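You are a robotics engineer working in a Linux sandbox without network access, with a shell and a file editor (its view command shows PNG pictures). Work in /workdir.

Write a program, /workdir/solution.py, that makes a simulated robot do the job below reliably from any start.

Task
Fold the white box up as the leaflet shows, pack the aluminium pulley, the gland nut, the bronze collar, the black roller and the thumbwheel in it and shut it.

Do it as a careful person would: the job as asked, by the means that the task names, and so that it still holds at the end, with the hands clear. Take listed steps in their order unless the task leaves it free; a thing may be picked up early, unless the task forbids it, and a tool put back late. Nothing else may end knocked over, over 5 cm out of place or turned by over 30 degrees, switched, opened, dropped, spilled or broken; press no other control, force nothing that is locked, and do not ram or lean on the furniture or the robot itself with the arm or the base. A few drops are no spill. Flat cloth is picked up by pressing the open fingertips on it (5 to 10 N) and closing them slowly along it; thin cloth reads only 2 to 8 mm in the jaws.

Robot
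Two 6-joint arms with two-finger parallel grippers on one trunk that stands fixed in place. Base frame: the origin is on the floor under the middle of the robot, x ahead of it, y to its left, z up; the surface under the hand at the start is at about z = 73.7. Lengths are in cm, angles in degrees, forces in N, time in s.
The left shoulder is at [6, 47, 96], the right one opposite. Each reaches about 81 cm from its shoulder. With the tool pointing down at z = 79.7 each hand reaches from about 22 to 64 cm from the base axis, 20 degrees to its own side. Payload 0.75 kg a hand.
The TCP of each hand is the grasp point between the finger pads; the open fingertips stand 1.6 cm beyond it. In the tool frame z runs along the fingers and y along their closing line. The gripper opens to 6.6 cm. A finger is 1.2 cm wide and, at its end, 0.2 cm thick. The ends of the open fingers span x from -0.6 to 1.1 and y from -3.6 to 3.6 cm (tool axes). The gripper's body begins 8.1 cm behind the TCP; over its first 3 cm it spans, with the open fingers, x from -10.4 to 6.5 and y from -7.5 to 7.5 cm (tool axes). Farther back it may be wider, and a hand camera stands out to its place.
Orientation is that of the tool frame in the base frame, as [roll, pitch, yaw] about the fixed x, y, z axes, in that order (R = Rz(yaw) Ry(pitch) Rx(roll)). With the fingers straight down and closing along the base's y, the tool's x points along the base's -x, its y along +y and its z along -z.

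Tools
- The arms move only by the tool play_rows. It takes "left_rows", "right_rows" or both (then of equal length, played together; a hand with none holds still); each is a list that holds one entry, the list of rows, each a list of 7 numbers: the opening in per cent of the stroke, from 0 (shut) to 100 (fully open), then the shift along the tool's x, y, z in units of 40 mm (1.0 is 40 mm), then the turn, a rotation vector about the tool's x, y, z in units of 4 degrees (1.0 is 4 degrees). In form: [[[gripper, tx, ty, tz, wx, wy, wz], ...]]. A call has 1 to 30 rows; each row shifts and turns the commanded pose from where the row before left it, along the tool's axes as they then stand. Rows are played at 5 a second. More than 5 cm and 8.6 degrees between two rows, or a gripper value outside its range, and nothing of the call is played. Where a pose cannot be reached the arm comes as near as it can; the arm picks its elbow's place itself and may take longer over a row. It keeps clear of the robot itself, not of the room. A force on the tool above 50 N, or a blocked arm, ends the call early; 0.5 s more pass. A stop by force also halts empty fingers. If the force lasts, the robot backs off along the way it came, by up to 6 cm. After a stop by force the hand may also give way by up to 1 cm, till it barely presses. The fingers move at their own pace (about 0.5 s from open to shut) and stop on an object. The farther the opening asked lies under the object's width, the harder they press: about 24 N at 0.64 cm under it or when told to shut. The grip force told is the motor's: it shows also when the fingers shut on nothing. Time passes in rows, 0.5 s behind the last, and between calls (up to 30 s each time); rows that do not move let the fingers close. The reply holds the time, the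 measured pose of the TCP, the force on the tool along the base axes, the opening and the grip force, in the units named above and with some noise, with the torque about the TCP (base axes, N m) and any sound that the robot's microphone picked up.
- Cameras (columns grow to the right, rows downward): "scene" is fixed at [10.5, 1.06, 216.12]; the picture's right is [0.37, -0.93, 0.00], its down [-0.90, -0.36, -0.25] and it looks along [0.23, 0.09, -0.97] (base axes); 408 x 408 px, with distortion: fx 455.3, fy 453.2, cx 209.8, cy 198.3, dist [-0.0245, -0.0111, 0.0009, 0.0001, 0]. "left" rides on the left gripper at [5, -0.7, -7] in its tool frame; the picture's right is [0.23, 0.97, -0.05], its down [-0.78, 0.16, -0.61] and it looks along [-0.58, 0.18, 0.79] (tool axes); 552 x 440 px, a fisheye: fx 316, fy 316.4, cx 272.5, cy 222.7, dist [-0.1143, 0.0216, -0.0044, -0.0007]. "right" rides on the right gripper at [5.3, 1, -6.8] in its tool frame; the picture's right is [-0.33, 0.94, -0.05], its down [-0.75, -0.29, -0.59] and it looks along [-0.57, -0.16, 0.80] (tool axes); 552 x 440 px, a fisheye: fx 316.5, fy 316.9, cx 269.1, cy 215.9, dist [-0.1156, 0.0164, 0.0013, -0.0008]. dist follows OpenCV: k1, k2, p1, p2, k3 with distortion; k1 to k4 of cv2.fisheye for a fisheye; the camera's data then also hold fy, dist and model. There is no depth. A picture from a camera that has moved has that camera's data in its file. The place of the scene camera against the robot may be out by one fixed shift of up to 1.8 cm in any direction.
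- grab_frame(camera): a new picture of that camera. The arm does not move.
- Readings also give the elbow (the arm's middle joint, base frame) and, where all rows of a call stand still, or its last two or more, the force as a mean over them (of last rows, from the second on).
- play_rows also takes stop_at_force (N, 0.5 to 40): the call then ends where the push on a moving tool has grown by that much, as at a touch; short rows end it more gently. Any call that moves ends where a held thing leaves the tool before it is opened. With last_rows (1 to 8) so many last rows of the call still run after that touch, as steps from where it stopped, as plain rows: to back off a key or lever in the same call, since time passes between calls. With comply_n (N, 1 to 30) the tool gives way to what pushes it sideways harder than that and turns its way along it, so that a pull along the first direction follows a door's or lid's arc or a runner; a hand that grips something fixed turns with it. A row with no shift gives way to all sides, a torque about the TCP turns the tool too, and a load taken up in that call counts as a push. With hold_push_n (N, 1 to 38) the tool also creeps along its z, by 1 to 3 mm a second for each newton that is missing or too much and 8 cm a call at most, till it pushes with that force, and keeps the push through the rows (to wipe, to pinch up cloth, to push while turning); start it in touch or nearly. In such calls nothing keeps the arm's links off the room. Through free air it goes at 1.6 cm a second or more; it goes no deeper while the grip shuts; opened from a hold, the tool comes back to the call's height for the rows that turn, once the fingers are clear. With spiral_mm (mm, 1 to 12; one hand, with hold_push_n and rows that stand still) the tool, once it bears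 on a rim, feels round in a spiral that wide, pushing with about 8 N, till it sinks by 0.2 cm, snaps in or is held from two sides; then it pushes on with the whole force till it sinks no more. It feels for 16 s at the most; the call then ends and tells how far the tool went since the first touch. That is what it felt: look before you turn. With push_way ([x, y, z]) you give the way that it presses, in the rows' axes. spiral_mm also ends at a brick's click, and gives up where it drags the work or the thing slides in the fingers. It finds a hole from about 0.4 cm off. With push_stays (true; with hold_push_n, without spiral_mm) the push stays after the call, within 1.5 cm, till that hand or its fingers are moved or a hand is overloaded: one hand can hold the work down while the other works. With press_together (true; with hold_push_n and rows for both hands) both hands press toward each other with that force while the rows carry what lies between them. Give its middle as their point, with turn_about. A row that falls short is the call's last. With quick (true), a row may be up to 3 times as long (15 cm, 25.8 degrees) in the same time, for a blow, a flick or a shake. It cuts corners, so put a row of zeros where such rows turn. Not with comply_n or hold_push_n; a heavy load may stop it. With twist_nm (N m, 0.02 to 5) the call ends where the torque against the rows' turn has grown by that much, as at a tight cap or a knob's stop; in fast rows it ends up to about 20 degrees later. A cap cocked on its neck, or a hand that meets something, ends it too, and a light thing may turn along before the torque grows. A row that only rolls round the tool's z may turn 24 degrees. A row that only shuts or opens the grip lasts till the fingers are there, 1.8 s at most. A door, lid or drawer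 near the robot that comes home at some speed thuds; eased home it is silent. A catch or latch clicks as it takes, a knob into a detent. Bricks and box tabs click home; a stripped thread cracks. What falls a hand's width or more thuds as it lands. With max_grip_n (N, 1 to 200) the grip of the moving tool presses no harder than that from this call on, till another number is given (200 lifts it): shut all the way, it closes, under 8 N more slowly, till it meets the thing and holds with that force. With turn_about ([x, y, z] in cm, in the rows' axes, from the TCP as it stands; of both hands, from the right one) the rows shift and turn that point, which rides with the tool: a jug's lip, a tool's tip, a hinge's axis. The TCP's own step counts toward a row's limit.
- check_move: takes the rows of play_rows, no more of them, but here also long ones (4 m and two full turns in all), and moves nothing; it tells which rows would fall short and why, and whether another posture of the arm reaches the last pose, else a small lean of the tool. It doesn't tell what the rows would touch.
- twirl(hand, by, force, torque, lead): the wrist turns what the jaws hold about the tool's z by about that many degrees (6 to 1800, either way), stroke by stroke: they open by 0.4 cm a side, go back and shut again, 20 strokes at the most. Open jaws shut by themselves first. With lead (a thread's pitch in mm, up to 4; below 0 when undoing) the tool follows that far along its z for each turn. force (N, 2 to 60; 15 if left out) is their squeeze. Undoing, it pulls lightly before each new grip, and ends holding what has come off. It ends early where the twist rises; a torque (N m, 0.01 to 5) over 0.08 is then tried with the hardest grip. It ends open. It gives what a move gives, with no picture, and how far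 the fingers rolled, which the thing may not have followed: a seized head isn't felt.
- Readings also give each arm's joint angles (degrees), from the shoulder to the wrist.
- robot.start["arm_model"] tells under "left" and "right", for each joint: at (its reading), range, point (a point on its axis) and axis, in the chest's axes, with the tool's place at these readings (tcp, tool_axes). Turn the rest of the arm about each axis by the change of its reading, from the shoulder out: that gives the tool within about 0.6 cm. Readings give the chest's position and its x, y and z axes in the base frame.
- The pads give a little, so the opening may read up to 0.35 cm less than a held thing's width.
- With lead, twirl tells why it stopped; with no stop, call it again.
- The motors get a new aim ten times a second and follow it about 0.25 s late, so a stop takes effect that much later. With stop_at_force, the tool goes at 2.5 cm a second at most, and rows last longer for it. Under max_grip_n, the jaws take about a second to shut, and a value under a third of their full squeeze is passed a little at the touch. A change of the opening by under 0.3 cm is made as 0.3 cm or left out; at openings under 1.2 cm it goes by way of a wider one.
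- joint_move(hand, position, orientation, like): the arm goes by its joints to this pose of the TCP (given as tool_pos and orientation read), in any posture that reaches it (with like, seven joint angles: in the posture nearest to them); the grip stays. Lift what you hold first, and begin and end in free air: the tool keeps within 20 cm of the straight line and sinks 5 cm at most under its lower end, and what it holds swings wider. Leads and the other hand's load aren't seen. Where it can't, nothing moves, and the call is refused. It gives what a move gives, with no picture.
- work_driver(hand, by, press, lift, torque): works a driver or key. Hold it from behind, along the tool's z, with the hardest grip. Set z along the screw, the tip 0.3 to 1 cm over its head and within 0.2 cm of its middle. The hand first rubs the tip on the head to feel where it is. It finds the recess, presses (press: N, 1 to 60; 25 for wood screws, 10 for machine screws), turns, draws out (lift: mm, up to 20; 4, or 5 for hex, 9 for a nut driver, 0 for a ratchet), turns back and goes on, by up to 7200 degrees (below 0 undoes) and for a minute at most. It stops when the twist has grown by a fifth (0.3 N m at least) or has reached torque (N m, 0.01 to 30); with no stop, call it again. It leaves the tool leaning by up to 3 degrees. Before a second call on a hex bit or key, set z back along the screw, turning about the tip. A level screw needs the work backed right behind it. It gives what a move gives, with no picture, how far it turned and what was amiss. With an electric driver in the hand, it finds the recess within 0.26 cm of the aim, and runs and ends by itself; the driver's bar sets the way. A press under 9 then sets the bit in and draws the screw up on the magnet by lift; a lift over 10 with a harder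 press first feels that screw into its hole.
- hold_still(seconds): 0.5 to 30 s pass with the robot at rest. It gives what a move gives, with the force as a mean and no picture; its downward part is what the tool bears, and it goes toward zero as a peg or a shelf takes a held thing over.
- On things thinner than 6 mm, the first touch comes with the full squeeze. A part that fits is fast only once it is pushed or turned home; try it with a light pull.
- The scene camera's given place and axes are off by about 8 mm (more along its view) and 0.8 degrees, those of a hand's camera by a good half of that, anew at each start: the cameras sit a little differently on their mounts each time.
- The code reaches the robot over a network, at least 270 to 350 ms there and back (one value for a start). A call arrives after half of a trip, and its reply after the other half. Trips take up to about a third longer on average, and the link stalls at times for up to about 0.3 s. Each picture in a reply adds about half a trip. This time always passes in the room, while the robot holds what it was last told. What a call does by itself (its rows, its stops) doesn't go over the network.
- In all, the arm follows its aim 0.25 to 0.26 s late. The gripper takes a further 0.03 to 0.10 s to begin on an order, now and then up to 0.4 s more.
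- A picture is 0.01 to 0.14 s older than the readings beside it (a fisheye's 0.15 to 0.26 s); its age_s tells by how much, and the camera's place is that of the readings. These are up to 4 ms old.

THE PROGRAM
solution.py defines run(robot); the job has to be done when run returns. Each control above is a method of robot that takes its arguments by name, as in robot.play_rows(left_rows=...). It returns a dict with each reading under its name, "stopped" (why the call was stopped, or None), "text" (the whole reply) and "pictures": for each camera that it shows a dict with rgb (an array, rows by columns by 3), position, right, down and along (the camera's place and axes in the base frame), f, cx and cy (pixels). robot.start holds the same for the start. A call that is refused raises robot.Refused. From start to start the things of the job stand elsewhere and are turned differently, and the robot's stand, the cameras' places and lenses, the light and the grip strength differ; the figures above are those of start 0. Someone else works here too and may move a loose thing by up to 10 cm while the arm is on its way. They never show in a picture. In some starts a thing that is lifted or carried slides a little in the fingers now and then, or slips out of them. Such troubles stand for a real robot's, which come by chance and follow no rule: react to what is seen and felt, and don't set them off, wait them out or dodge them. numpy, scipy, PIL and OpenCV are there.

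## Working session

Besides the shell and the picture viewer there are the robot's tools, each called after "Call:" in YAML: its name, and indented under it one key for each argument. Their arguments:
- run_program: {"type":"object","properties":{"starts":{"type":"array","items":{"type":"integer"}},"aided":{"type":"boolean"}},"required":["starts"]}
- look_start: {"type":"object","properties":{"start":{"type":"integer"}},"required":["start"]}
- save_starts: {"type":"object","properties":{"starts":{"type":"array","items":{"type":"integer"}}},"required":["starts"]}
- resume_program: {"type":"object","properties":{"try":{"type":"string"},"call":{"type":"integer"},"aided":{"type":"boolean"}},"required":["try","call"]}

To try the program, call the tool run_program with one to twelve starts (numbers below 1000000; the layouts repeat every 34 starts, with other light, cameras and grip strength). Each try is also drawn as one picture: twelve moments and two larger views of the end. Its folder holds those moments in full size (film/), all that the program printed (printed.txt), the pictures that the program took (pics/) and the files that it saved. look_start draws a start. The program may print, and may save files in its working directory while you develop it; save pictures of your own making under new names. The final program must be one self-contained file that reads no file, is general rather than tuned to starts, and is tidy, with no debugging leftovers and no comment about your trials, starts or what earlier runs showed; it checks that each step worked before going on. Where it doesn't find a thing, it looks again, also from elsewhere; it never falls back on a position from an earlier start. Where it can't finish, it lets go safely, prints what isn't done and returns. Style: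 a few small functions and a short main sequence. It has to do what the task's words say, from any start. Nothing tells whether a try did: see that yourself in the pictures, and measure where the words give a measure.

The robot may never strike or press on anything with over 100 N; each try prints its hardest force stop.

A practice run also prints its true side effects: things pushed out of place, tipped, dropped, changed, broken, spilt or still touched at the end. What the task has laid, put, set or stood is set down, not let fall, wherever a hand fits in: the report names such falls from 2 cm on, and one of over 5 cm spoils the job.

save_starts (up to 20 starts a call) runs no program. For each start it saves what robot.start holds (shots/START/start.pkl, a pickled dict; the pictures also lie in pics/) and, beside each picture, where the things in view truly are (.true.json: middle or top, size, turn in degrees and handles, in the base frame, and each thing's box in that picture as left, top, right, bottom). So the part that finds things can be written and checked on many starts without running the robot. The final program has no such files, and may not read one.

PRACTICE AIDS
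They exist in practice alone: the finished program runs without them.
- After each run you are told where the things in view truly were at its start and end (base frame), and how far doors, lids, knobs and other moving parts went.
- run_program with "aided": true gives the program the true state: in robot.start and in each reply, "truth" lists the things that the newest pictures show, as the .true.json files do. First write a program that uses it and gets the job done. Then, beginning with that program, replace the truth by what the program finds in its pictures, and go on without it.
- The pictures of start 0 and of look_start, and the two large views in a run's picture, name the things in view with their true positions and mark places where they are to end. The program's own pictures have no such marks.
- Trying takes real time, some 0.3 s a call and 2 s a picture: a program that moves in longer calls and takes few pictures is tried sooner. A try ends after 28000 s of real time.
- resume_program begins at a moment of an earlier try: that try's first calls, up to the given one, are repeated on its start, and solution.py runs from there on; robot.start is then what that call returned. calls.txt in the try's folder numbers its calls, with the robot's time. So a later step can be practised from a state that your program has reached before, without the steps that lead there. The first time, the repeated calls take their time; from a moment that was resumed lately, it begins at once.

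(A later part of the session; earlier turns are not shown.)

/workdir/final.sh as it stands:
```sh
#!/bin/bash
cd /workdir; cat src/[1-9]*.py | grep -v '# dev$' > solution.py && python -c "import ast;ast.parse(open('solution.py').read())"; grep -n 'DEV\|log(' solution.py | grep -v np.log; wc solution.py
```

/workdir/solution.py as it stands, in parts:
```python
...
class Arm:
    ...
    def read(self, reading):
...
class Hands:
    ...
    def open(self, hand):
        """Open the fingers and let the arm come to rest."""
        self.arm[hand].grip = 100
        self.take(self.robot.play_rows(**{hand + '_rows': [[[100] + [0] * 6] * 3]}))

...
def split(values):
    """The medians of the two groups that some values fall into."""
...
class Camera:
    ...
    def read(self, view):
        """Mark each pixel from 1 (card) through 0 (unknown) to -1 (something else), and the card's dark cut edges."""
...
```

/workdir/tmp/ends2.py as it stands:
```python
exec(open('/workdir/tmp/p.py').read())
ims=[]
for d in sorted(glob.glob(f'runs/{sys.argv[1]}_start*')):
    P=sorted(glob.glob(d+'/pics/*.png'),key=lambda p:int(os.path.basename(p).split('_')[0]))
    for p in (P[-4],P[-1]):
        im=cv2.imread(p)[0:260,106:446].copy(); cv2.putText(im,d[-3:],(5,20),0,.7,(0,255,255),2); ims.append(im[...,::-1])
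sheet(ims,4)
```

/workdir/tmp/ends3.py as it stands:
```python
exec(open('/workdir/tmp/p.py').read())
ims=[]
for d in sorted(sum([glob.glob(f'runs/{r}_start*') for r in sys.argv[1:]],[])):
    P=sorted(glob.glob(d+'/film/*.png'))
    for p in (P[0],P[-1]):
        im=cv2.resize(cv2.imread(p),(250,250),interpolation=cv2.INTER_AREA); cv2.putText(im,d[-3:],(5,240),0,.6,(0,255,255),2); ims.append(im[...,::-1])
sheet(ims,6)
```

```bash
cd /workdir && grep -m1 -B12 'STUCK the far side' runs/120_start220/log.txt | cut -c1-120; grep -m1 -B12 'STUCK the near side' runs/120_start229/log.txt | cut -c1-120; for d in 063_start127 064_start159 066_start151 101_start179 113_start195; do grep -A7 'STUCK the .* side' runs/$d/log.txt | grep 'look' | cut -c1-70; done
```

```text
172 r[12.8 -2.3 12.0] e[0.16 0.32 1.09] F[1 0 4] w6.6  
174 r[12.7 -2.6 0.9] e[0.11 0.04 0.05] F[-11 -6 7] w6.6  
176 r[12.0 -2.5 0.9] e[-0.11 0.05 0.01] F[21 7 -6] w6.6  
177 l[-4.8 -2.9 0.5] e[0.31 0.01 0.04] F[-12 -2 25] w3.5  
181 l[-4.7 -2.8 0.5] e[0.86 0.20 0.07] F[3 0 25] w3.3 r[12.9 -2.5 3.5] e[-0.12 0.12 0.18] F[-14 -7 3] w6.6  
182 r[11.8 -2.7 1.4] e[0.30 -0.04 0.22] F[16 7 -6] w6.6  
184 r[9.7 -1.8 3.6] e[-0.68 0.73 0.16] F[16 7 -5] w6.6  
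186 r[8.3 -2.3 4.9] e[-0.04 0.31 0.11] F[12 7 -5] w6.6  
188 r[6.0 -2.3 4.8] e[-0.08 0.23 -0.08] F[13 6 -5] w6.6  
190 r[4.0 -2.6 3.6] e[-0.04 0.02 -0.11] F[10 6 -6] w6.6  
192 r[3.3 -2.6 2.2] e[0.12 -0.02 -0.01] F[2 1 3] w6.6  
197 r[8.4 -2.4 11.4] e[-0.03 0.19 -0.01] F[-2 -0 -6] w6.6  
   STUCK the far side has not come up
318 r[-12.6 -2.1 11.4] e[-0.08 0.44 0.62] F[1 4 2] w6.6  
320 r[-12.6 -2.9 0.3] e[-0.03 -0.34 -0.39] F[-2 -2 3] w6.6  
322 r[-12.5 -2.9 0.2] e[-0.38 -0.39 -0.15] F[-16 -12 11] w6.6  
323  
327 r[-13.3 -2.3 3.0] e[-0.33 0.23 0.30] F[1 1 4] w6.6  
329 r[-11.9 -2.4 0.7] e[-0.40 0.06 0.03] F[-8 -10 5] w6.6  
331 r[-11.6 -2.4 2.3] e[-1.28 0.05 -0.58] F[-10 -3 -9] w6.6  
333 r[-9.7 -2.2 4.8] e[-1.39 0.25 0.55] F[-24 -19 17] w6.6  
335 r[-2.3 -4.8 4.7] e[3.77 -2.03 0.42] F[-7 -8 2] w6.6  
337 r[-3.8 -2.5 3.3] e[0.20 0.03 0.15] F[-7 -8 3] w6.6  
339 r[-3.1 -2.4 1.8] e[0.02 0.13 0.18] F[-8 -8 4] w6.6  
344 r[-8.4 -2.6 10.9] e[0.03 -0.09 0.02] F[2 -0 -6] w6.6  
   STUCK the near side has not come up
## 346 look p37 box[42.0 1.4 4.8] Ls=0 Lfe=0 Lbe=9 cpu2.6 
## 314 look p35 box[37.3 -8.8 27.2] Ls=-2 Lfe=5 Lbe=-22 cpu2.7 
## 176 look p27 box[39.0 -10.0 -1.2] Rs=17 cpu2.7 
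## 349 look p36 box[41.7 -2.3 10.3] Ls=0 Lfe=5 Lbe=10 cpu2.6 
## 312 look p35 box[38.6 -8.0 27.4] Ls=0 Lfe=1 Lbe=-4 cpu2.4 
## 361 look p37 box[41.8 1.9 3.6] Ls=6 Lfe=4 Lbe=11 cpu3.0 
```

```bash
cd /workdir && ./final.sh && cp solution.py bak/solution_120.py && (python -m pyflakes solution.py 2>&1 | head -5); grep -n 'open(\|pickle\|truth\|print(\|sys\.\|time\.' solution.py; grep -n '#' solution.py | cut -c1-150; python - <<'EOF'
import ast,re
s=open('/workdir/solution.py').read()
names=[n.name for n in ast.walk(ast.parse(s)) if isinstance(n,(ast.FunctionDef,ast.ClassDef))]+re.findall(r'\b[A-Z][A-Z_]{2,}\b',s)
print('unused:',sorted({n for n in names if len(re.findall(r'\b'+n+r'\b',s))<2}))
print('longest line',max(map(len,s.split('\n'))))
EOF
```

```text
 1600 10242 77397 solution.py
python3.13: No module named pyflakes
298:    def open(self, hand):
314:                        self.open(hand)
771:        self.hands.open(hand)
1433:            hands.open(hand)
1600:        print(f'Stopped because {trouble}. Not folded, packed or shut: {", ".join(left)}.')
19:# ---- The arms ----
32:# A joint that is asked for more than this counts as blocked.
34:# Balls (middle in tool axes from the fingertips, radius) that cover the open gripper and its cameras.
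323:# ---- The box ----
335:# The blank in cm from the middle of its floor, x away from the robot and y toward the lid.
336:# Each panel: its parent, a point on its crease, the way from the crease outward, its outline.
418:# ---- Seeing ----
420:# The robot's base plate reaches this far ahead and this high; only flat card passes under it.
660:# For each part: the radii of its top face's rim and of its hole, its colour against the wood, and its seat in the box.
735:# ---- Finding things and finding room ----
737:# First views of the table: the fingertips' x and y, and how far the fingers lean ahead and inward.
931:# ---- Folding ----
935:# The lowest of these that works is used, since with a long lever the inner wall gives way before the wall's top bends.
937:# Pairs of points on the flat blank's rim, one toward its front and one toward its lid.
1347:# A step of the leaflet. The hand at the lid's end (or else the front's) goes to the start of path(box, name) and does
1348:# work(job, name, attempt), or just follows the path, while the other one has followed hold(box, hand). The folds then
1349:# come to rest as in result.
1380:# ---- Packing, and the job as a whole ----
1383:# A thin flange at a part's foot gives a poor hold, so the fingers stay above it.
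1385:# Each new attempt at a fold presses a little harder, up to the hardest one.
unused: ['INTER_LINEAR', 'MORPH_CLOSE', 'MORPH_ELLIPSE', 'MORPH_OPEN', 'run']
longest line 138
```

Call:
run_program:
  starts: [232,233,234,235,236,237,238,239,240,241,242,243]

```text
start 232: the program ran to its end; ended at 1398 s after 664 calls; force stops 0; side effects: none; picture: runs/121_start232/film.png
truly, at the start (base frame, cm): white box middle [37.4, 3.2, 73.5], turned 35.0 degrees; aluminium pulley middle [31.1, 38.6, 74.3], turned -122.0 degrees; white box inside top [37.3, 3.3, 73.7], turned 35.0 degrees; gland nut middle [39.9, 38.4, 74.3], turned 97.0 degrees; bronze collar middle [26.8, -18.7, 74.4], turned 15.0 degrees; black roller middle [34.0, -29.8, 74.3], turned 106.0 degrees; thumbwheel middle [57.3, -29.4, 74.2], turned 80.0 degrees; white box left front ear middle [33.2, -12.9, 73.5], turned to -0.0 degrees (shut 90.0, open 0.0); white box inner wall middle [46.9, -10.3, 73.5], turned to -0.0 degrees (shut 90.0, open 0.0); white box wall top middle [45.2, -8.0, 73.5], turned to -0.0 degrees (shut 90.0, open 0.0); white box front wall middle [43.6, -5.6, 73.5], turned to -0.0 degrees (shut 90.0, open 0.0); white box right back ear middle [41.6, 19.2, 73.5], turned to 0.0 degrees (shut 90.0, open 0.0); white box left side middle [27.0, -4.1, 73.5], turned to 0.0 degrees (shut 90.0, open 0.0); white box right lid wing middle [34.7, 27.3, 73.5], turned to 0.0 degrees (shut 90.0, open 0.0); white box back wall middle [31.2, 11.9, 73.5], turned to -0.0 degrees (shut 90.0, open 0.0); white box lid middle [25.3, 20.3, 73.5], turned to -0.0 degrees (shut 90.0, open 0.0)
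truly, at the end (base frame, cm): white box middle [33.6, 1.2, 73.5], turned -2.0 degrees; white box inside top [33.6, 1.4, 73.7], turned -2.0 degrees
truly, parts that move: white box left front ear turns from 90 (shut) to 0 (open) degrees: -0 at the start, -78.1 to 160.8 on the way, 89.6 at the end; white box inner wall turns from 90 (shut) to 0 (open) degrees: -0 at the start, -0 to 109.8 on the way, 89.5 at the end; white box wall top turns from 90 (shut) to 0 (open) degrees: -0 at the start, -0.3 to 97.5 on the way, 89.7 at the end; white box front wall turns from 90 (shut) to 0 (open) degrees: -0 at the start, -1 to 90.7 on the way, 89.4 at the end; white box right back ear turns from 90 (shut) to 0 (open) degrees: 0 at the start, -76.3 to 158.3 on the way, 89.5 at the end; white box left side turns from 90 (shut) to 0 (open) degrees: 0 at the start, 0 to 161.1 on the way, 89.7 at the end; white box right lid wing turns from 90 (shut) to 0 (open) degrees: 0 at the start, 0 to 154.2 on the way, 89.8 at the end; white box back wall turns from 90 (shut) to 0 (open) degrees: -0 at the start, -2.1 to 90.5 on the way, 87.7 at the end

start 233: the program ran to its end; ended at 1394 s after 647 calls; force stops 0; side effects: none; picture: runs/121_start233/film.png
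truly, at the start (base frame, cm): white box middle [32.9, -18.2, 73.9], turned -11.0 degrees; aluminium pulley middle [35.7, 22.8, 74.6], turned 30.0 degrees; white box inside top [32.9, -18.0, 74.0], turned -11.0 degrees; gland nut middle [54.5, 19.8, 74.6], turned 160.0 degrees; bronze collar middle [32.5, -49.8, 74.7], turned -122.0 degrees; black roller middle [28.3, -42.8, 74.6], turned 29.0 degrees; thumbwheel middle [48.0, -38.6, 74.6], turned -39.0 degrees; white box left back ear middle [22.4, -5.3, 73.9], turned to 0.0 degrees (shut 90.0, open 0.0); white box left lid wing middle [25.5, 4.9, 73.9], turned to 0.0 degrees (shut 90.0, open 0.0); white box back wall middle [34.9, -7.6, 73.9], turned to -0.0 degrees (shut 90.0, open 0.0); white box lid middle [36.9, 2.4, 73.9], turned to 0.0 degrees (shut 90.0, open 0.0); white box left side middle [20.4, -15.7, 73.9], turned to 0.0 degrees (shut 90.0, open 0.0); white box lid flap middle [38.7, 12.0, 73.9], turned to 0.0 degrees (shut 90.0, open 0.0); white box right lid wing middle [48.4, 0.5, 73.9], turned to 0.0 degrees (shut 90.0, open 0.0); white box right back ear middle [47.4, -10.1, 73.9], turned to 0.0 degrees (shut 90.0, open 0.0); white box inner wall middle [29.8, -34.3, 73.9], turned to -0.0 degrees (shut 90.0, open 0.0)
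truly, at the end (base frame, cm): white box middle [33.3, 1.2, 73.9], turned 0.0 degrees; white box inside top [33.3, 1.4, 74.0], turned 0.0 degrees
truly, parts that move: white box left back ear turns from 90 (shut) to 0 (open) degrees: 0 at the start, -77.9 to 158.4 on the way, 89.5 at the end; white box left lid wing turns from 90 (shut) to 0 (open) degrees: 0 at the start, 0 to 151.5 on the way, 89.2 at the end; white box back wall turns from 90 (shut) to 0 (open) degrees: -0 at the start, -3.2 to 90.5 on the way, 88.1 at the end; white box lid turns from 90 (shut) to 0 (open) degrees: 0 at the start, -0.1 to 94.3 on the way, 94.3 at the end; white box left side turns from 90 (shut) to 0 (open) degrees: 0 at the start, 0 to 161 on the way, 89.6 at the end; white box lid flap turns from 90 (shut) to 0 (open) degrees: 0 at the start, -33.7 to 126.6 on the way, 85.5 at the end; white box right lid wing turns from 90 (shut) to 0 (open) degrees: 0 at the start, 0 to 154.1 on the way, 90.3 at the end; white box right back ear turns from 90 (shut) to 0 (open) degrees: 0 at the start, -72 to 157.2 on the way, 89.5 at the end

start 234: the program ran to its end; ended at 1354 s after 660 calls; force stops 0; side effects: none; picture: runs/121_start234/film.png
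truly, at the start (base frame, cm): white box middle [35.9, -4.0, 73.4], turned 1.0 degrees; aluminium pulley middle [28.9, -34.8, 74.1], turned 72.0 degrees; white box inside top [35.9, -3.8, 73.5], turned 1.0 degrees; gland nut middle [50.5, 39.0, 74.1], turned -65.0 degrees; bronze collar middle [56.7, -38.1, 74.2], turned -22.0 degrees; black roller middle [39.8, 32.3, 74.1], turned 122.0 degrees; thumbwheel middle [49.5, -32.0, 74.1], turned 165.0 degrees; white box inner wall middle [36.2, -20.4, 73.4], turned to -0.0 degrees (shut 90.0, open 0.0); white box wall top middle [36.2, -17.6, 73.4], turned to -0.0 degrees (shut 90.0, open 0.0); white box front wall middle [36.1, -14.7, 73.4], turned to -0.0 degrees (shut 90.0, open 0.0); white box right front ear middle [48.8, -14.5, 73.4], turned to -0.0 degrees (shut 90.0, open 0.0); white box back wall middle [35.7, 6.8, 73.4], turned to -0.0 degrees (shut 90.0, open 0.0); white box lid middle [35.5, 17.0, 73.4], turned to 0.0 degrees (shut 90.0, open 0.0); white box left front ear middle [23.4, -15.0, 73.4], turned to -0.0 degrees (shut 90.0, open 0.0); white box left back ear middle [23.0, 6.5, 73.4], turned to 0.0 degrees (shut 90.0, open 0.0); white box left lid wing middle [23.8, 17.1, 73.4], turned to 0.0 degrees (shut 90.0, open 0.0)
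truly, at the end (base frame, cm): white box middle [33.2, 0.7, 73.4], turned 2.0 degrees; white box inside top [33.2, 0.9, 73.5], turned 2.0 degrees
truly, parts that move: white box inner wall turns from 90 (shut) to 0 (open) degrees: -0 at the start, -0 to 109.8 on the way, 88.3 at the end; white box wall top turns from 90 (shut) to 0 (open) degrees: -0 at the start, -0.3 to 97.5 on the way, 90.9 at the end; white box front wall turns from 90 (shut) to 0 (open) degrees: -0 at the start, -0.4 to 90.8 on the way, 89.4 at the end; white box right front ear turns from 90 (shut) to 0 (open) degrees: -0 at the start, -71.6 to 158.6 on the way, 89.6 at the end; white box back wall turns from 90 (shut) to 0 (open) degrees: -0 at the start, -3.5 to 90.5 on the way, 88.7 at the end; white box lid turns from 90 (shut) to 0 (open) degrees: 0 at the start, -0.1 to 93.8 on the way, 93.8 at the end; white box left front ear turns from 90 (shut) to 0 (open) degrees: -0 at the start, -76.2 to 161.4 on the way, 89.6 at the end; white box left back ear turns from 90 (shut) to 0 (open) degrees: 0 at the start, -76.1 to 161.4 on the way, 89.5 at the end

start 235: the program ran to its end; ended at 1402 s after 671 calls; force stops 0; side effects: none; picture: runs/121_start235/film.png
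truly, at the start (base frame, cm): white box middle [45.8, -13.9, 74.4], turned -155.0 degrees; aluminium pulley middle [61.9, -45.5, 75.1], turned -70.0 degrees; white box inside top [45.9, -14.1, 74.5], turned -155.0 degrees; gland nut middle [36.1, 15.5, 75.1], turned 136.0 degrees; bronze collar middle [33.7, -41.3, 75.2], turned -22.0 degrees; black roller middle [43.6, 13.7, 75.1], turned 175.0 degrees; thumbwheel middle [37.7, -47.1, 75.1], turned -9.0 degrees; white box right front ear middle [29.8, -9.6, 74.4], turned to -0.0 degrees (shut 90.0, open 0.0); white box inner wall middle [38.8, 1.0, 74.4], turned to 0.0 degrees (shut 90.0, open 0.0); white box wall top middle [40.0, -1.6, 74.4], turned to -0.0 degrees (shut 90.0, open 0.0); white box front wall middle [41.3, -4.2, 74.4], turned to -0.0 degrees (shut 90.0, open 0.0); white box right lid wing middle [44.3, -38.1, 74.4], turned to 0.0 degrees (shut 90.0, open 0.0); white box right back ear middle [38.9, -29.0, 74.4], turned to 0.0 degrees (shut 90.0, open 0.0); white box right side middle [34.3, -19.3, 74.4], turned to 0.0 degrees (shut 90.0, open 0.0); white box lid middle [54.8, -32.9, 74.4], turned to 0.0 degrees (shut 90.0, open 0.0); white box left front ear middle [52.7, 1.2, 74.4], turned to -0.0 degrees (shut 90.0, open 0.0)
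truly, at the end (base frame, cm): white box inside top [39.5, -1.3, 74.5], turned 178.0 degrees
truly, parts that move: white box right front ear turns from 90 (shut) to 0 (open) degrees: -0 at the start, -78.9 to 160.1 on the way, 89.6 at the end; white box inner wall turns from 90 (shut) to 0 (open) degrees: 0 at the start, 0 to 109.9 on the way, 88.7 at the end; white box wall top turns from 90 (shut) to 0 (open) degrees: -0 at the start, -0.3 to 97.9 on the way, 90.5 at the end; white box front wall turns from 90 (shut) to 0 (open) degrees: -0 at the start, -3 to 90.6 on the way, 89.4 at the end; white box right lid wing turns from 90 (shut) to 0 (open) degrees: 0 at the start, 0 to 154.7 on the way, 90.6 at the end; white box right back ear turns from 90 (shut) to 0 (open) degrees: 0 at the start, -78.9 to 161.8 on the way, 89.6 at the end; white box right side turns from 90 (shut) to 0 (open) degrees: 0 at the start, 0 to 161.6 on the way, 89.5 at the end; white box lid turns from 90 (shut) to 0 (open) degrees: 0 at the start, -0.1 to 92.7 on the way, 92.7 at the end

start 236: the program ran to its end; ended at 1670 s after 811 calls; force stops 0; side effects: none; picture: runs/121_start236/film.png
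truly, at the start (base frame, cm): white box middle [44.4, 8.6, 74.2], turned 16.0 degrees; aluminium pulley middle [42.2, -21.2, 74.9], turned -144.0 degrees; white box inside top [44.3, 8.8, 74.3], turned 16.0 degrees; gland nut middle [60.3, 32.2, 74.9], turned -13.0 degrees; bronze collar middle [27.7, -11.3, 75.0], turned -39.0 degrees; black roller middle [40.8, 47.7, 74.9], turned 113.0 degrees; thumbwheel middle [56.1, -10.6, 74.9], turned 125.0 degrees; white box back wall middle [41.5, 19.0, 74.2], turned to -0.0 degrees (shut 90.0, open 0.0); white box left back ear middle [29.3, 15.5, 74.2], turned to 0.0 degrees (shut 90.0, open 0.0); white box lid middle [38.8, 28.8, 74.2], turned to -0.0 degrees (shut 90.0, open 0.0); white box left lid wing middle [27.4, 26.0, 74.2], turned to 0.0 degrees (shut 90.0, open 0.0); white box left side middle [32.1, 5.2, 74.2], turned to 0.0 degrees (shut 90.0, open 0.0); white box right back ear middle [53.7, 22.3, 74.2], turned to 0.0 degrees (shut 90.0, open 0.0); white box right lid wing middle [49.9, 32.2, 74.2], turned to 0.0 degrees (shut 90.0, open 0.0); white box lid flap middle [36.2, 38.2, 74.2], turned to 0.0 degrees (shut 90.0, open 0.0); white box right side middle [56.6, 12.0, 74.2], turned to 0.0 degrees (shut 90.0, open 0.0)
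truly, at the end (base frame, cm): white box middle [35.1, 1.0, 74.2], turned -5.0 degrees; white box inside top [35.1, 1.2, 74.3], turned -5.0 degrees
truly, parts that move: white box back wall turns from 90 (shut) to 0 (open) degrees: -0 at the start, -1.6 to 90.5 on the way, 87.7 at the end; white box left back ear turns from 90 (shut) to 0 (open) degrees: 0 at the start, -75.1 to 161.9 on the way, 89.5 at the end; white box lid turns from 90 (shut) to 0 (open) degrees: -0 at the start, -0.2 to 94.8 on the way, 94.8 at the end; white box left lid wing turns from 90 (shut) to 0 (open) degrees: 0 at the start, 0 to 154.7 on the way, 90.4 at the end; white box left side turns from 90 (shut) to 0 (open) degrees: 0 at the start, 0 to 160 on the way, 90 at the end; white box right back ear turns from 90 (shut) to 0 (open) degrees: 0 at the start, -74.9 to 161.8 on the way, 89.5 at the end; white box right lid wing turns from 90 (shut) to 0 (open) degrees: 0 at the start, -0.3 to 154.4 on the way, 89.1 at the end; white box lid flap turns from 90 (shut) to 0 (open) degrees: 0 at the start, -25 to 125.9 on the way, 84.9 at the end

start 237: the program ran to its end; ended at 1258 s after 608 calls; force stops 0; side effects: none; picture: runs/121_start237/film.png
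truly, at the start (base frame, cm): white box middle [36.2, -4.0, 73.9], turned -14.0 degrees; aluminium pulley middle [41.4, 38.1, 74.6], turned 138.0 degrees; white box inside top [36.2, -3.8, 74.0], turned -14.0 degrees; gland nut middle [23.5, 44.4, 74.6], turned 172.0 degrees; bronze collar middle [31.3, -27.0, 74.7], turned -46.0 degrees; black roller middle [54.8, -20.8, 74.6], turned -105.0 degrees; thumbwheel middle [45.8, -26.6, 74.6], turned 16.0 degrees; white box lid middle [41.3, 16.3, 73.9], turned to 0.0 degrees (shut 90.0, open 0.0); white box left lid wing middle [30.1, 19.5, 73.9], turned to 0.0 degrees (shut 90.0, open 0.0); white box lid flap middle [43.7, 25.7, 73.9], turned to 0.0 degrees (shut 90.0, open 0.0); white box front wall middle [33.6, -14.4, 73.9], turned to -0.0 degrees (shut 90.0, open 0.0); white box back wall middle [38.8, 6.4, 73.9], turned to -0.0 degrees (shut 90.0, open 0.0); white box wall top middle [32.9, -17.2, 73.9], turned to -0.0 degrees (shut 90.0, open 0.0); white box inner wall middle [32.2, -20.0, 73.9], turned to -0.0 degrees (shut 90.0, open 0.0); white box left back ear middle [26.5, 9.4, 73.9], turned to 0.0 degrees (shut 90.0, open 0.0); white box right lid wing middle [52.7, 13.8, 73.9], turned to 0.0 degrees (shut 90.0, open 0.0)
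truly, at the end (base frame, cm): white box middle [35.1, 1.8, 73.9], turned -1.0 degrees; white box inside top [35.1, 2.0, 74.0], turned -1.0 degrees
truly, parts that move: white box lid turns from 90 (shut) to 0 (open) degrees: 0 at the start, 0 to 92.6 on the way, 92.6 at the end; white box left lid wing turns from 90 (shut) to 0 (open) degrees: 0 at the start, 0 to 153 on the way, 89.8 at the end; white box lid flap turns from 90 (shut) to 0 (open) degrees: 0 at the start, -28.9 to 124.9 on the way, 87.6 at the end; white box front wall turns from 90 (shut) to 0 (open) degrees: -0 at the start, -0.5 to 90.7 on the way, 89.4 at the end; white box back wall turns from 90 (shut) to 0 (open) degrees: -0 at the start, -1.3 to 90.5 on the way, 89.9 at the end; white box wall top turns from 90 (shut) to 0 (open) degrees: -0 at the start, -0.3 to 97.3 on the way, 90.1 at the end; white box inner wall turns from 90 (shut) to 0 (open) degrees: -0 at the start, -0.1 to 109.5 on the way, 89.1 at the end; white box left back ear turns from 90 (shut) to 0 (open) degrees: 0 at the start, -73.3 to 158.7 on the way, 89.6 at the end

start 238: the program ran to its end; ended at 1405 s after 671 calls; force stops 0; side effects: none; picture: runs/121_start238/film.png
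truly, at the start (base frame, cm): white box middle [41.6, 4.1, 73.8], turned 7.0 degrees; aluminium pulley middle [50.1, -24.2, 74.6], turned -140.0 degrees; white box inside top [41.6, 4.3, 74.0], turned 7.0 degrees; gland nut middle [44.2, -33.2, 74.6], turned 104.0 degrees; bronze collar middle [39.8, 51.4, 74.7], turned -133.0 degrees; black roller middle [59.6, -29.4, 74.6], turned 151.0 degrees; thumbwheel middle [25.9, 40.6, 74.5], turned 42.0 degrees; white box left front ear middle [30.4, -8.1, 73.8], turned to -0.0 degrees (shut 90.0, open 0.0); white box lid middle [39.0, 24.9, 73.8], turned to 0.0 degrees (shut 90.0, open 0.0); white box back wall middle [40.3, 14.8, 73.8], turned to -0.0 degrees (shut 90.0, open 0.0); white box left lid wing middle [27.4, 23.8, 73.8], turned to 0.0 degrees (shut 90.0, open 0.0); white box inner wall middle [43.7, -12.2, 73.8], turned to -0.0 degrees (shut 90.0, open 0.0); white box wall top middle [43.3, -9.4, 73.8], turned to -0.0 degrees (shut 90.0, open 0.0); white box front wall middle [43.0, -6.5, 73.8], turned to -0.0 degrees (shut 90.0, open 0.0); white box left back ear middle [27.7, 13.1, 73.8], turned to 0.0 degrees (shut 90.0, open 0.0); white box lid flap middle [37.8, 34.6, 73.8], turned to 0.0 degrees (shut 90.0, open 0.0)
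truly, at the end (base frame, cm): white box middle [33.6, 0.7, 73.8], turned -1.0 degrees; white box inside top [33.6, 0.9, 74.0], turned -1.0 degrees
truly, parts that move: white box left front ear turns from 90 (shut) to 0 (open) degrees: -0 at the start, -75.5 to 160.7 on the way, 89.6 at the end; white box lid turns from 90 (shut) to 0 (open) degrees: 0 at the start, -0.2 to 93.4 on the way, 93.4 at the end; white box back wall turns from 90 (shut) to 0 (open) degrees: -0 at the start, -1.2 to 90.5 on the way, 89.1 at the end; white box left lid wing turns from 90 (shut) to 0 (open) degrees: 0 at the start, 0 to 153.5 on the way, 89.5 at the end; white box inner wall turns from 90 (shut) to 0 (open) degrees: -0 at the start, -0 to 109.6 on the way, 91.5 at the end; white box wall top turns from 90 (shut) to 0 (open) degrees: -0 at the start, -0.2 to 97.5 on the way, 87.7 at the end; white box front wall turns from 90 (shut) to 0 (open) degrees: -0 at the start, -2.3 to 91.1 on the way, 89.4 at the end; white box left back ear turns from 90 (shut) to 0 (open) degrees: 0 at the start, -75.4 to 159.5 on the way, 89.5 at the end

start 239: the program ran to its end; ended at 1225 s after 578 calls; force stops 0; side effects: none; picture: runs/121_start239/film.png
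truly, at the start (base frame, cm): white box middle [33.2, -3.9, 74.5], turned -13.0 degrees; aluminium pulley middle [40.1, -33.7, 75.3], turned -158.0 degrees; white box inside top [33.2, -3.7, 74.7], turned -13.0 degrees; gland nut middle [49.2, -28.3, 75.3], turned -8.0 degrees; bronze collar middle [55.6, 10.9, 75.4], turned -72.0 degrees; black roller middle [58.1, 31.0, 75.3], turned -152.0 degrees; thumbwheel middle [54.0, -35.7, 75.2], turned 60.0 degrees; white box back wall middle [35.7, 6.6, 74.5], turned to -0.0 degrees (shut 90.0, open 0.0); white box lid middle [38.1, 16.5, 74.5], turned to 0.0 degrees (shut 90.0, open 0.0); white box left back ear middle [23.3, 9.5, 74.5], turned to 0.0 degrees (shut 90.0, open 0.0); white box left lid wing middle [26.8, 19.5, 74.5], turned to 0.0 degrees (shut 90.0, open 0.0); white box right back ear middle [48.0, 3.6, 74.5], turned to 0.0 degrees (shut 90.0, open 0.0); white box left side middle [20.8, -0.9, 74.5], turned to 0.0 degrees (shut 90.0, open 0.0); white box right lid wing middle [49.5, 14.1, 74.5], turned to 0.0 degrees (shut 90.0, open 0.0); white box lid flap middle [40.3, 26.0, 74.5], turned to 0.0 degrees (shut 90.0, open 0.0); white box right side middle [45.6, -6.8, 74.5], turned to 0.0 degrees (shut 90.0, open 0.0)
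truly, at the end (base frame, cm): white box middle [32.6, 3.0, 74.5], turned -11.0 degrees; white box inside top [32.6, 3.1, 74.7], turned -11.0 degrees; white box back wall middle [34.2, 11.1, 77.1], turned to 87.7 degrees (shut 90.0, open 0.0)
truly, parts that move: white box back wall turns from 90 (shut) to 0 (open) degrees: -0 at the start, -2.8 to 90.5 on the way, 87.7 at the end; white box lid turns from 90 (shut) to 0 (open) degrees: 0 at the start, -0.1 to 94.8 on the way, 94.8 at the end; white box left back ear turns from 90 (shut) to 0 (open) degrees: 0 at the start, -73.9 to 159 on the way, 89.5 at the end; white box left lid wing turns from 90 (shut) to 0 (open) degrees: 0 at the start, 0 to 151.2 on the way, 88.7 at the end; white box right back ear turns from 90 (shut) to 0 (open) degrees: 0 at the start, -76.5 to 157.4 on the way, 89.5 at the end; white box left side turns from 90 (shut) to 0 (open) degrees: 0 at the start, 0 to 159.8 on the way, 90 at the end; white box right lid wing turns from 90 (shut) to 0 (open) degrees: 0 at the start, 0 to 153.7 on the way, 89.8 at the end; white box lid flap turns from 90 (shut) to 0 (open) degrees: 0 at the start, -30.8 to 125.3 on the way, 84.9 at the end

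start 240: the program ran to its end; ended at 1316 s after 640 calls; force stops 0; side effects: none; picture: runs/121_start240/film.png
truly, at the start (base frame, cm): white box middle [43.5, -9.0, 73.6], turned 3.0 degrees; aluminium pulley middle [35.1, 35.2, 74.3], turned -86.0 degrees; white box inside top [43.5, -8.8, 73.7], turned 3.0 degrees; gland nut middle [46.6, -33.7, 74.3], turned 94.0 degrees; bronze collar middle [60.1, 27.3, 74.4], turned 71.0 degrees; black roller middle [39.0, -37.5, 74.3], turned 106.0 degrees; thumbwheel middle [32.3, -27.4, 74.3], turned 126.0 degrees; white box inner wall middle [44.5, -25.4, 73.6], turned to -0.0 degrees (shut 90.0, open 0.0); white box left back ear middle [30.2, 0.9, 73.6], turned to 0.0 degrees (shut 90.0, open 0.0); white box wall top middle [44.3, -22.6, 73.6], turned to -0.0 degrees (shut 90.0, open 0.0); white box left lid wing middle [30.6, 11.5, 73.6], turned to 0.0 degrees (shut 90.0, open 0.0); white box front wall middle [44.1, -19.7, 73.6], turned to -0.0 degrees (shut 90.0, open 0.0); white box back wall middle [42.9, 1.7, 73.6], turned to -0.0 degrees (shut 90.0, open 0.0); white box lid middle [42.3, 11.9, 73.6], turned to 0.0 degrees (shut 90.0, open 0.0); white box left front ear middle [31.5, -20.5, 73.6], turned to -0.0 degrees (shut 90.0, open 0.0); white box left side middle [30.8, -9.7, 73.6], turned to 0.0 degrees (shut 90.0, open 0.0)
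truly, at the end (base frame, cm): white box inside top [36.4, 3.3, 73.7], turned -10.0 degrees
truly, parts that move: white box inner wall turns from 90 (shut) to 0 (open) degrees: -0 at the start, -0 to 110.3 on the way, 89.4 at the end; white box left back ear turns from 90 (shut) to 0 (open) degrees: 0 at the start, -77 to 159.8 on the way, 89.5 at the end; white box wall top turns from 90 (shut) to 0 (open) degrees: -0 at the start, -0.2 to 97.4 on the way, 89.8 at the end; white box left lid wing turns from 90 (shut) to 0 (open) degrees: 0 at the start, -0.2 to 154.4 on the way, 89.8 at the end; white box front wall turns from 90 (shut) to 0 (open) degrees: -0 at the start, -4 to 90.6 on the way, 89.4 at the end; white box back wall turns from 90 (shut) to 0 (open) degrees: -0 at the start, -1.5 to 90.5 on the way, 87.7 at the end; white box lid turns from 90 (shut) to 0 (open) degrees: 0 at the start, -0.1 to 94.8 on the way, 94.8 at the end; white box left front ear turns from 90 (shut) to 0 (open) degrees: -0 at the start, -77 to 160.6 on the way, 89.6 at the end

start 241: the program ran to its end; ended at 1271 s after 621 calls; force stops 0; side effects: none; picture: runs/121_start241/film.png
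truly, at the start (base frame, cm): white box middle [43.1, -11.1, 74.4], turned -12.0 degrees; aluminium pulley middle [46.3, -41.5, 75.2], turned 131.0 degrees; white box inside top [43.1, -11.0, 74.6], turned -12.0 degrees; gland nut middle [39.3, -45.7, 75.2], turned -118.0 degrees; bronze collar middle [65.8, -35.8, 75.3], turned -6.0 degrees; black roller middle [36.2, 22.5, 75.2], turned 140.0 degrees; thumbwheel middle [52.8, 24.6, 75.1], turned 123.0 degrees; white box inner wall middle [39.8, -27.3, 74.4], turned to -0.0 degrees (shut 90.0, open 0.0); white box wall top middle [40.4, -24.5, 74.4], turned to -0.0 degrees (shut 90.0, open 0.0); white box front wall middle [41.0, -21.7, 74.4], turned to -0.0 degrees (shut 90.0, open 0.0); white box right front ear middle [53.4, -24.2, 74.4], turned to -0.0 degrees (shut 90.0, open 0.0); white box left back ear middle [32.8, 1.9, 74.4], turned to 0.0 degrees (shut 90.0, open 0.0); white box left side middle [30.6, -8.6, 74.4], turned to 0.0 degrees (shut 90.0, open 0.0); white box left lid wing middle [35.9, 12.0, 74.4], turned to 0.0 degrees (shut 90.0, open 0.0); white box left front ear middle [28.5, -19.1, 74.4], turned to -0.0 degrees (shut 90.0, open 0.0); white box back wall middle [45.3, -0.6, 74.4], turned to -0.0 degrees (shut 90.0, open 0.0)
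truly, at the end (base frame, cm): white box middle [38.1, 3.0, 74.4], turned -3.0 degrees; white box inside top [38.1, 3.2, 74.6], turned -3.0 degrees; white box back wall middle [38.6, 11.3, 77.0], turned to 87.6 degrees (shut 90.0, open 0.0)
truly, parts that move: white box inner wall turns from 90 (shut) to 0 (open) degrees: -0 at the start, -0 to 110 on the way, 89.7 at the end; white box wall top turns from 90 (shut) to 0 (open) degrees: -0 at the start, -0.2 to 97.4 on the way, 89.5 at the end; white box front wall turns from 90 (shut) to 0 (open) degrees: -0 at the start, -1.6 to 90.5 on the way, 89.4 at the end; white box right front ear turns from 90 (shut) to 0 (open) degrees: -0 at the start, -73.2 to 157.3 on the way, 89.6 at the end; white box left back ear turns from 90 (shut) to 0 (open) degrees: 0 at the start, -76.2 to 162.3 on the way, 89.5 at the end; white box left side turns from 90 (shut) to 0 (open) degrees: 0 at the start, 0 to 160.4 on the way, 90 at the end; white box left lid wing turns from 90 (shut) to 0 (open) degrees: 0 at the start, 0 to 154.5 on the way, 90.5 at the end; white box left front ear turns from 90 (shut) to 0 (open) degrees: -0 at the start, -76.2 to 161.1 on the way, 89.6 at the end

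start 242: the program ran to its end; ended at 1318 s after 632 calls; force stops 0; side effects: none; picture: runs/121_start242/film.png
truly, at the start (base frame, cm): white box middle [46.2, -4.8, 73.2], turned 2.0 degrees; aluminium pulley middle [39.5, -33.7, 73.9], turned -105.0 degrees; white box inside top [46.2, -4.6, 73.3], turned 2.0 degrees; gland nut middle [44.6, 39.0, 73.9], turned 45.0 degrees; bronze collar middle [55.7, -25.5, 74.0], turned -89.0 degrees; black roller middle [27.8, 40.8, 73.9], turned 75.0 degrees; thumbwheel middle [66.2, -30.1, 73.9], turned 169.0 degrees; white box left front ear middle [33.9, -16.0, 73.2], turned to -0.0 degrees (shut 90.0, open 0.0); white box inner wall middle [46.8, -21.2, 73.2], turned to -0.0 degrees (shut 90.0, open 0.0); white box wall top middle [46.7, -18.4, 73.2], turned to -0.0 degrees (shut 90.0, open 0.0); white box front wall middle [46.6, -15.5, 73.2], turned to -0.0 degrees (shut 90.0, open 0.0); white box left side middle [33.5, -5.3, 73.2], turned to 0.0 degrees (shut 90.0, open 0.0); white box left lid wing middle [33.7, 16.0, 73.2], turned to 0.0 degrees (shut 90.0, open 0.0); white box left back ear middle [33.1, 5.4, 73.2], turned to 0.0 degrees (shut 90.0, open 0.0); white box lid middle [45.4, 16.1, 73.2], turned to 0.0 degrees (shut 90.0, open 0.0); white box back wall middle [45.8, 6.0, 73.2], turned to -0.0 degrees (shut 90.0, open 0.0)
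truly, at the end (base frame, cm): white box middle [33.9, 2.5, 73.2], turned -5.0 degrees; white box inside top [34.0, 2.7, 73.3], turned -5.0 degrees; white box back wall middle [34.7, 10.7, 75.8], turned to 88.8 degrees (shut 90.0, open 0.0)
truly, parts that move: white box left front ear turns from 90 (shut) to 0 (open) degrees: -0 at the start, -76.8 to 160.4 on the way, 89.6 at the end; white box inner wall turns from 90 (shut) to 0 (open) degrees: -0 at the start, -0 to 110 on the way, 89.2 at the end; white box wall top turns from 90 (shut) to 0 (open) degrees: -0 at the start, -0.2 to 98.2 on the way, 90 at the end; white box front wall turns from 90 (shut) to 0 (open) degrees: -0 at the start, -2.9 to 90.6 on the way, 89.4 at the end; white box left side turns from 90 (shut) to 0 (open) degrees: 0 at the start, 0 to 160.8 on the way, 89.8 at the end; white box left lid wing turns from 90 (shut) to 0 (open) degrees: 0 at the start, 0 to 152.8 on the way, 89.9 at the end; white box left back ear turns from 90 (shut) to 0 (open) degrees: 0 at the start, -76.8 to 159.5 on the way, 89.5 at the end; white box lid turns from 90 (shut) to 0 (open) degrees: 0 at the start, -0.1 to 93.7 on the way, 93.7 at the end

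start 243: the program ran to its end; ended at 1329 s after 628 calls; force stops 0; side effects: none; picture: runs/121_start243/film.png
truly, at the start (base frame, cm): white box middle [44.8, 9.7, 73.8], turned 41.0 degrees; aluminium pulley middle [44.2, -32.3, 74.6], turned -116.0 degrees; white box inside top [44.7, 9.8, 74.0], turned 41.0 degrees; gland nut middle [61.1, 39.1, 74.6], turned 17.0 degrees; bronze collar middle [34.8, -21.5, 74.7], turned -132.0 degrees; black roller middle [53.9, 30.7, 74.6], turned -44.0 degrees; thumbwheel middle [62.3, -18.6, 74.5], turned 67.0 degrees; white box back wall middle [37.7, 17.8, 73.8], turned to -0.0 degrees (shut 90.0, open 0.0); white box lid middle [31.0, 25.4, 73.8], turned to -0.0 degrees (shut 90.0, open 0.0); white box right lid wing middle [39.6, 33.4, 73.8], turned to 0.0 degrees (shut 90.0, open 0.0); white box right back ear middle [47.3, 26.1, 73.8], turned to 0.0 degrees (shut 90.0, open 0.0); white box left lid wing middle [22.0, 18.0, 73.8], turned to 0.0 degrees (shut 90.0, open 0.0); white box lid flap middle [24.6, 32.8, 73.8], turned to 0.0 degrees (shut 90.0, open 0.0); white box left back ear middle [28.2, 9.3, 73.8], turned to 0.0 degrees (shut 90.0, open 0.0); white box left front ear middle [42.4, -6.7, 73.8], turned to -0.0 degrees (shut 90.0, open 0.0); white box right side middle [54.4, 18.1, 73.8], turned to 0.0 degrees (shut 90.0, open 0.0)
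truly, at the end (base frame, cm): white box middle [38.3, -7.4, 73.8], turned -6.0 degrees; white box inside top [38.3, -7.3, 74.0], turned -6.0 degrees; white box wall top middle [37.4, -15.3, 78.9], turned to 87.8 degrees (shut 90.0, open 0.0); white box front wall middle [37.4, -15.6, 76.4], turned to 89.4 degrees (shut 90.0, open 0.0); white box inner wall middle [37.5, -14.9, 76.4], turned to 91.4 degrees (shut 90.0, open 0.0); white box lid flap middle [37.5, -14.4, 76.1], turned to 84.9 degrees (shut 90.0, open 0.0)
truly, parts that move: white box back wall turns from 90 (shut) to 0 (open) degrees: -0 at the start, -2.4 to 90.5 on the way, 87.7 at the end; white box lid turns from 90 (shut) to 0 (open) degrees: -0 at the start, -0 to 94.8 on the way, 94.8 at the end; white box right lid wing turns from 90 (shut) to 0 (open) degrees: 0 at the start, 0 to 154.1 on the way, 90.1 at the end; white box right back ear turns from 90 (shut) to 0 (open) degrees: 0 at the start, -76.9 to 162.1 on the way, 89.5 at the end; white box left lid wing turns from 90 (shut) to 0 (open) degrees: 0 at the start, 0 to 155 on the way, 90.7 at the end; white box lid flap turns from 90 (shut) to 0 (open) degrees: 0 at the start, -24.6 to 125.5 on the way, 84.9 at the end; white box left back ear turns from 90 (shut) to 0 (open) degrees: 0 at the start, -73.7 to 159.4 on the way, 89.5 at the end; white box left front ear turns from 90 (shut) to 0 (open) degrees: -0 at the start, -73.7 to 161.3 on the way, 89.6 at the end
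```

```bash
cd /workdir; cmp solution.py runs/121_start232/solution.py && echo same file; echo "printed:"; cat runs/121_*/printed.txt | head; python tmp/ends3.py 121; cp tmp/v.png tmp/v3.png; python tmp/ends2.py 121
```

```text
same file
printed:
```

View /workdir/tmp/v.png

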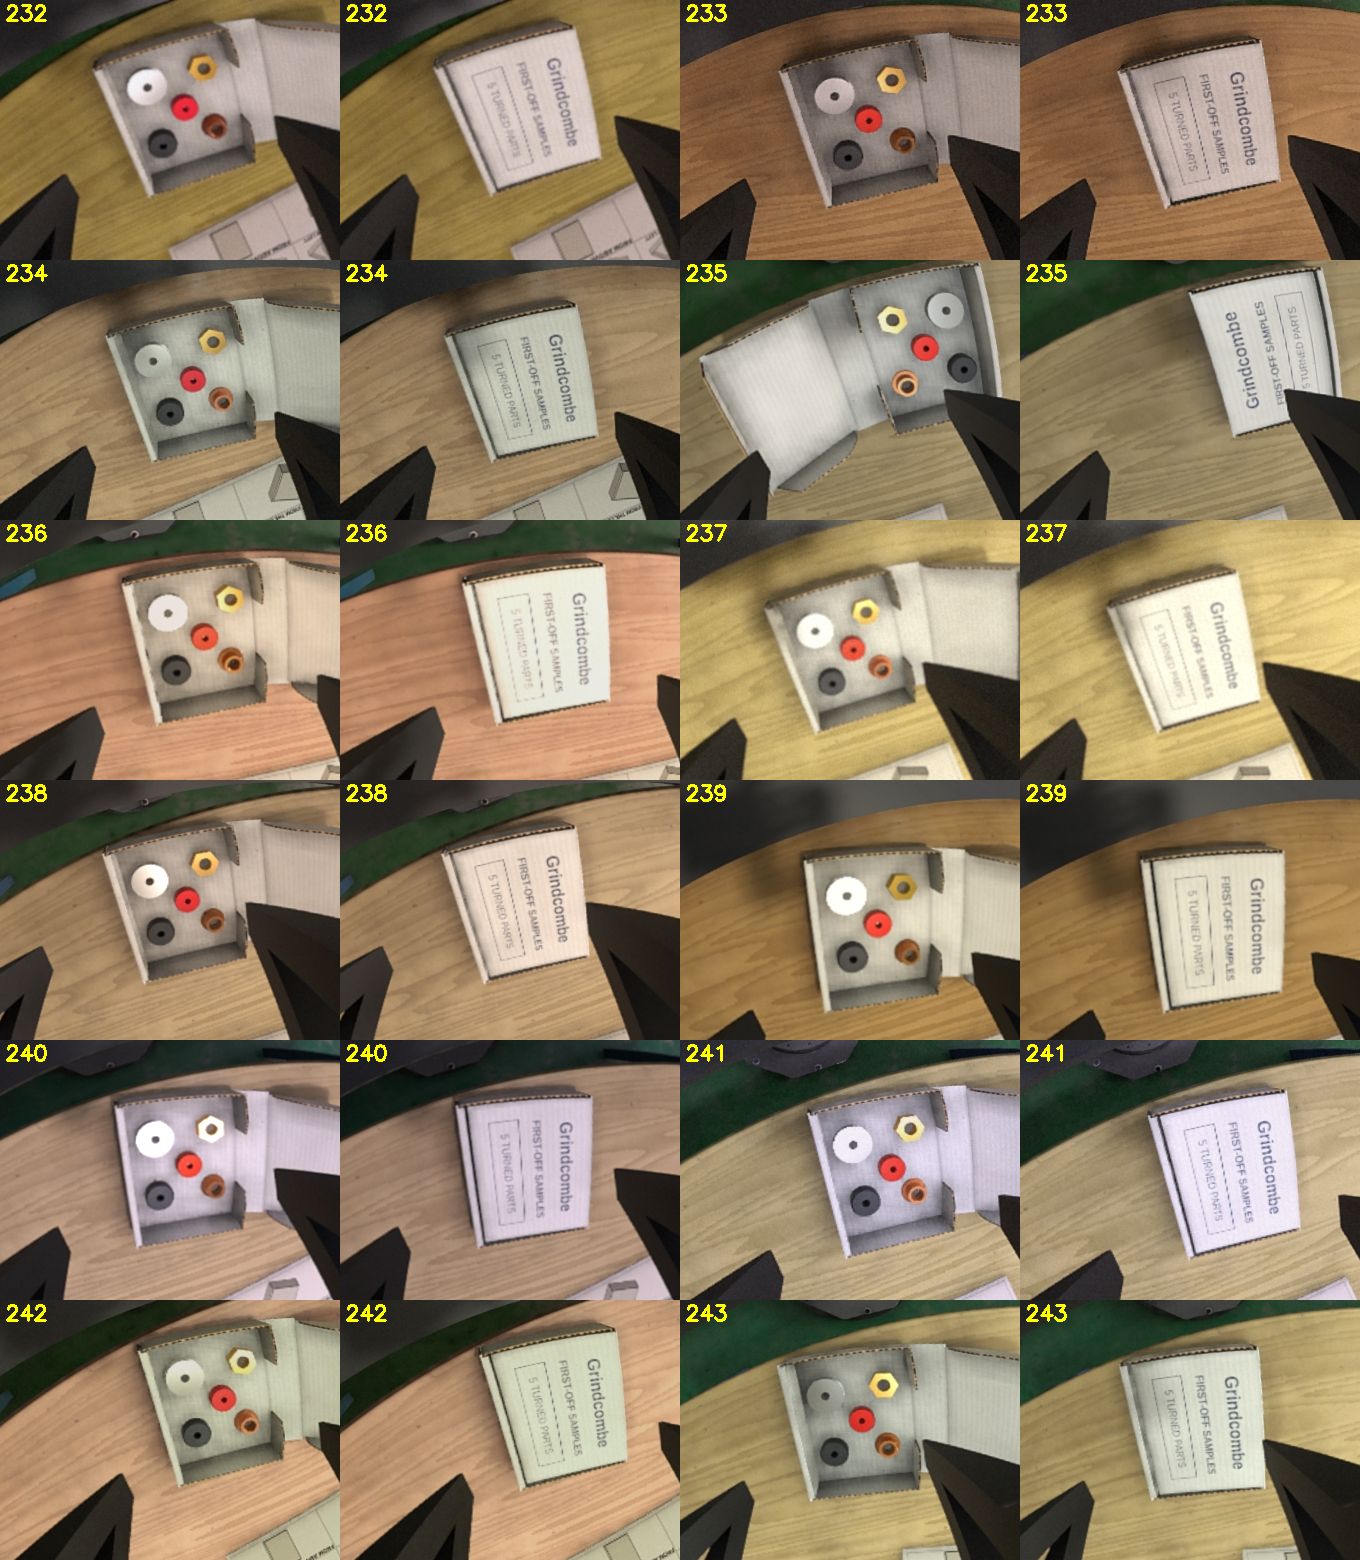

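View /workdir/tmp/v3.png

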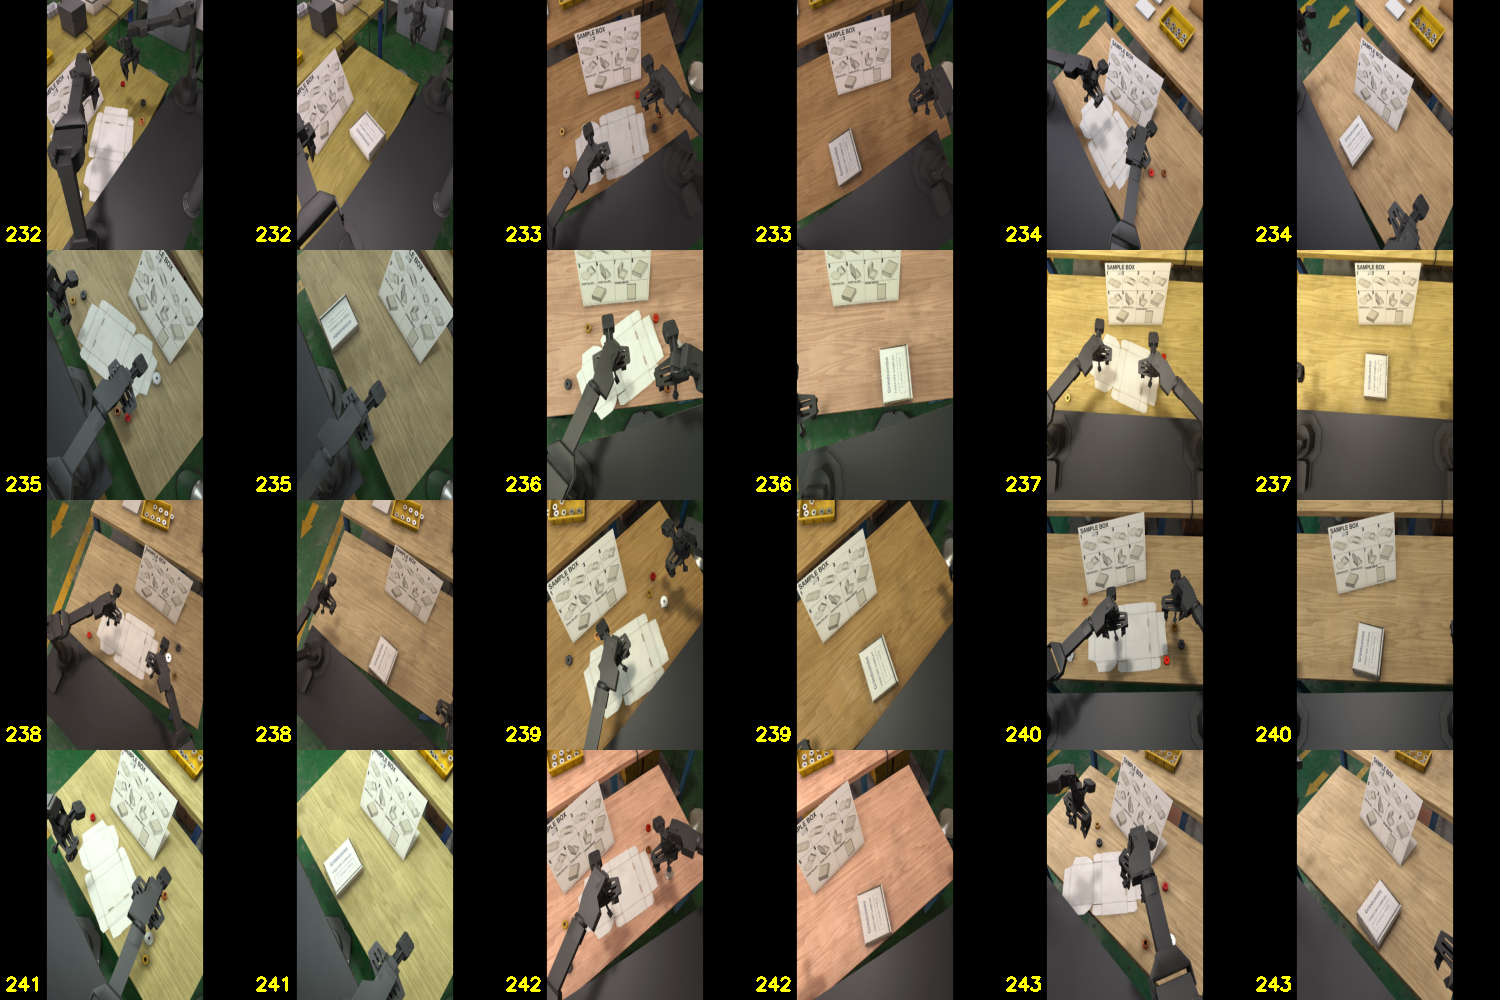

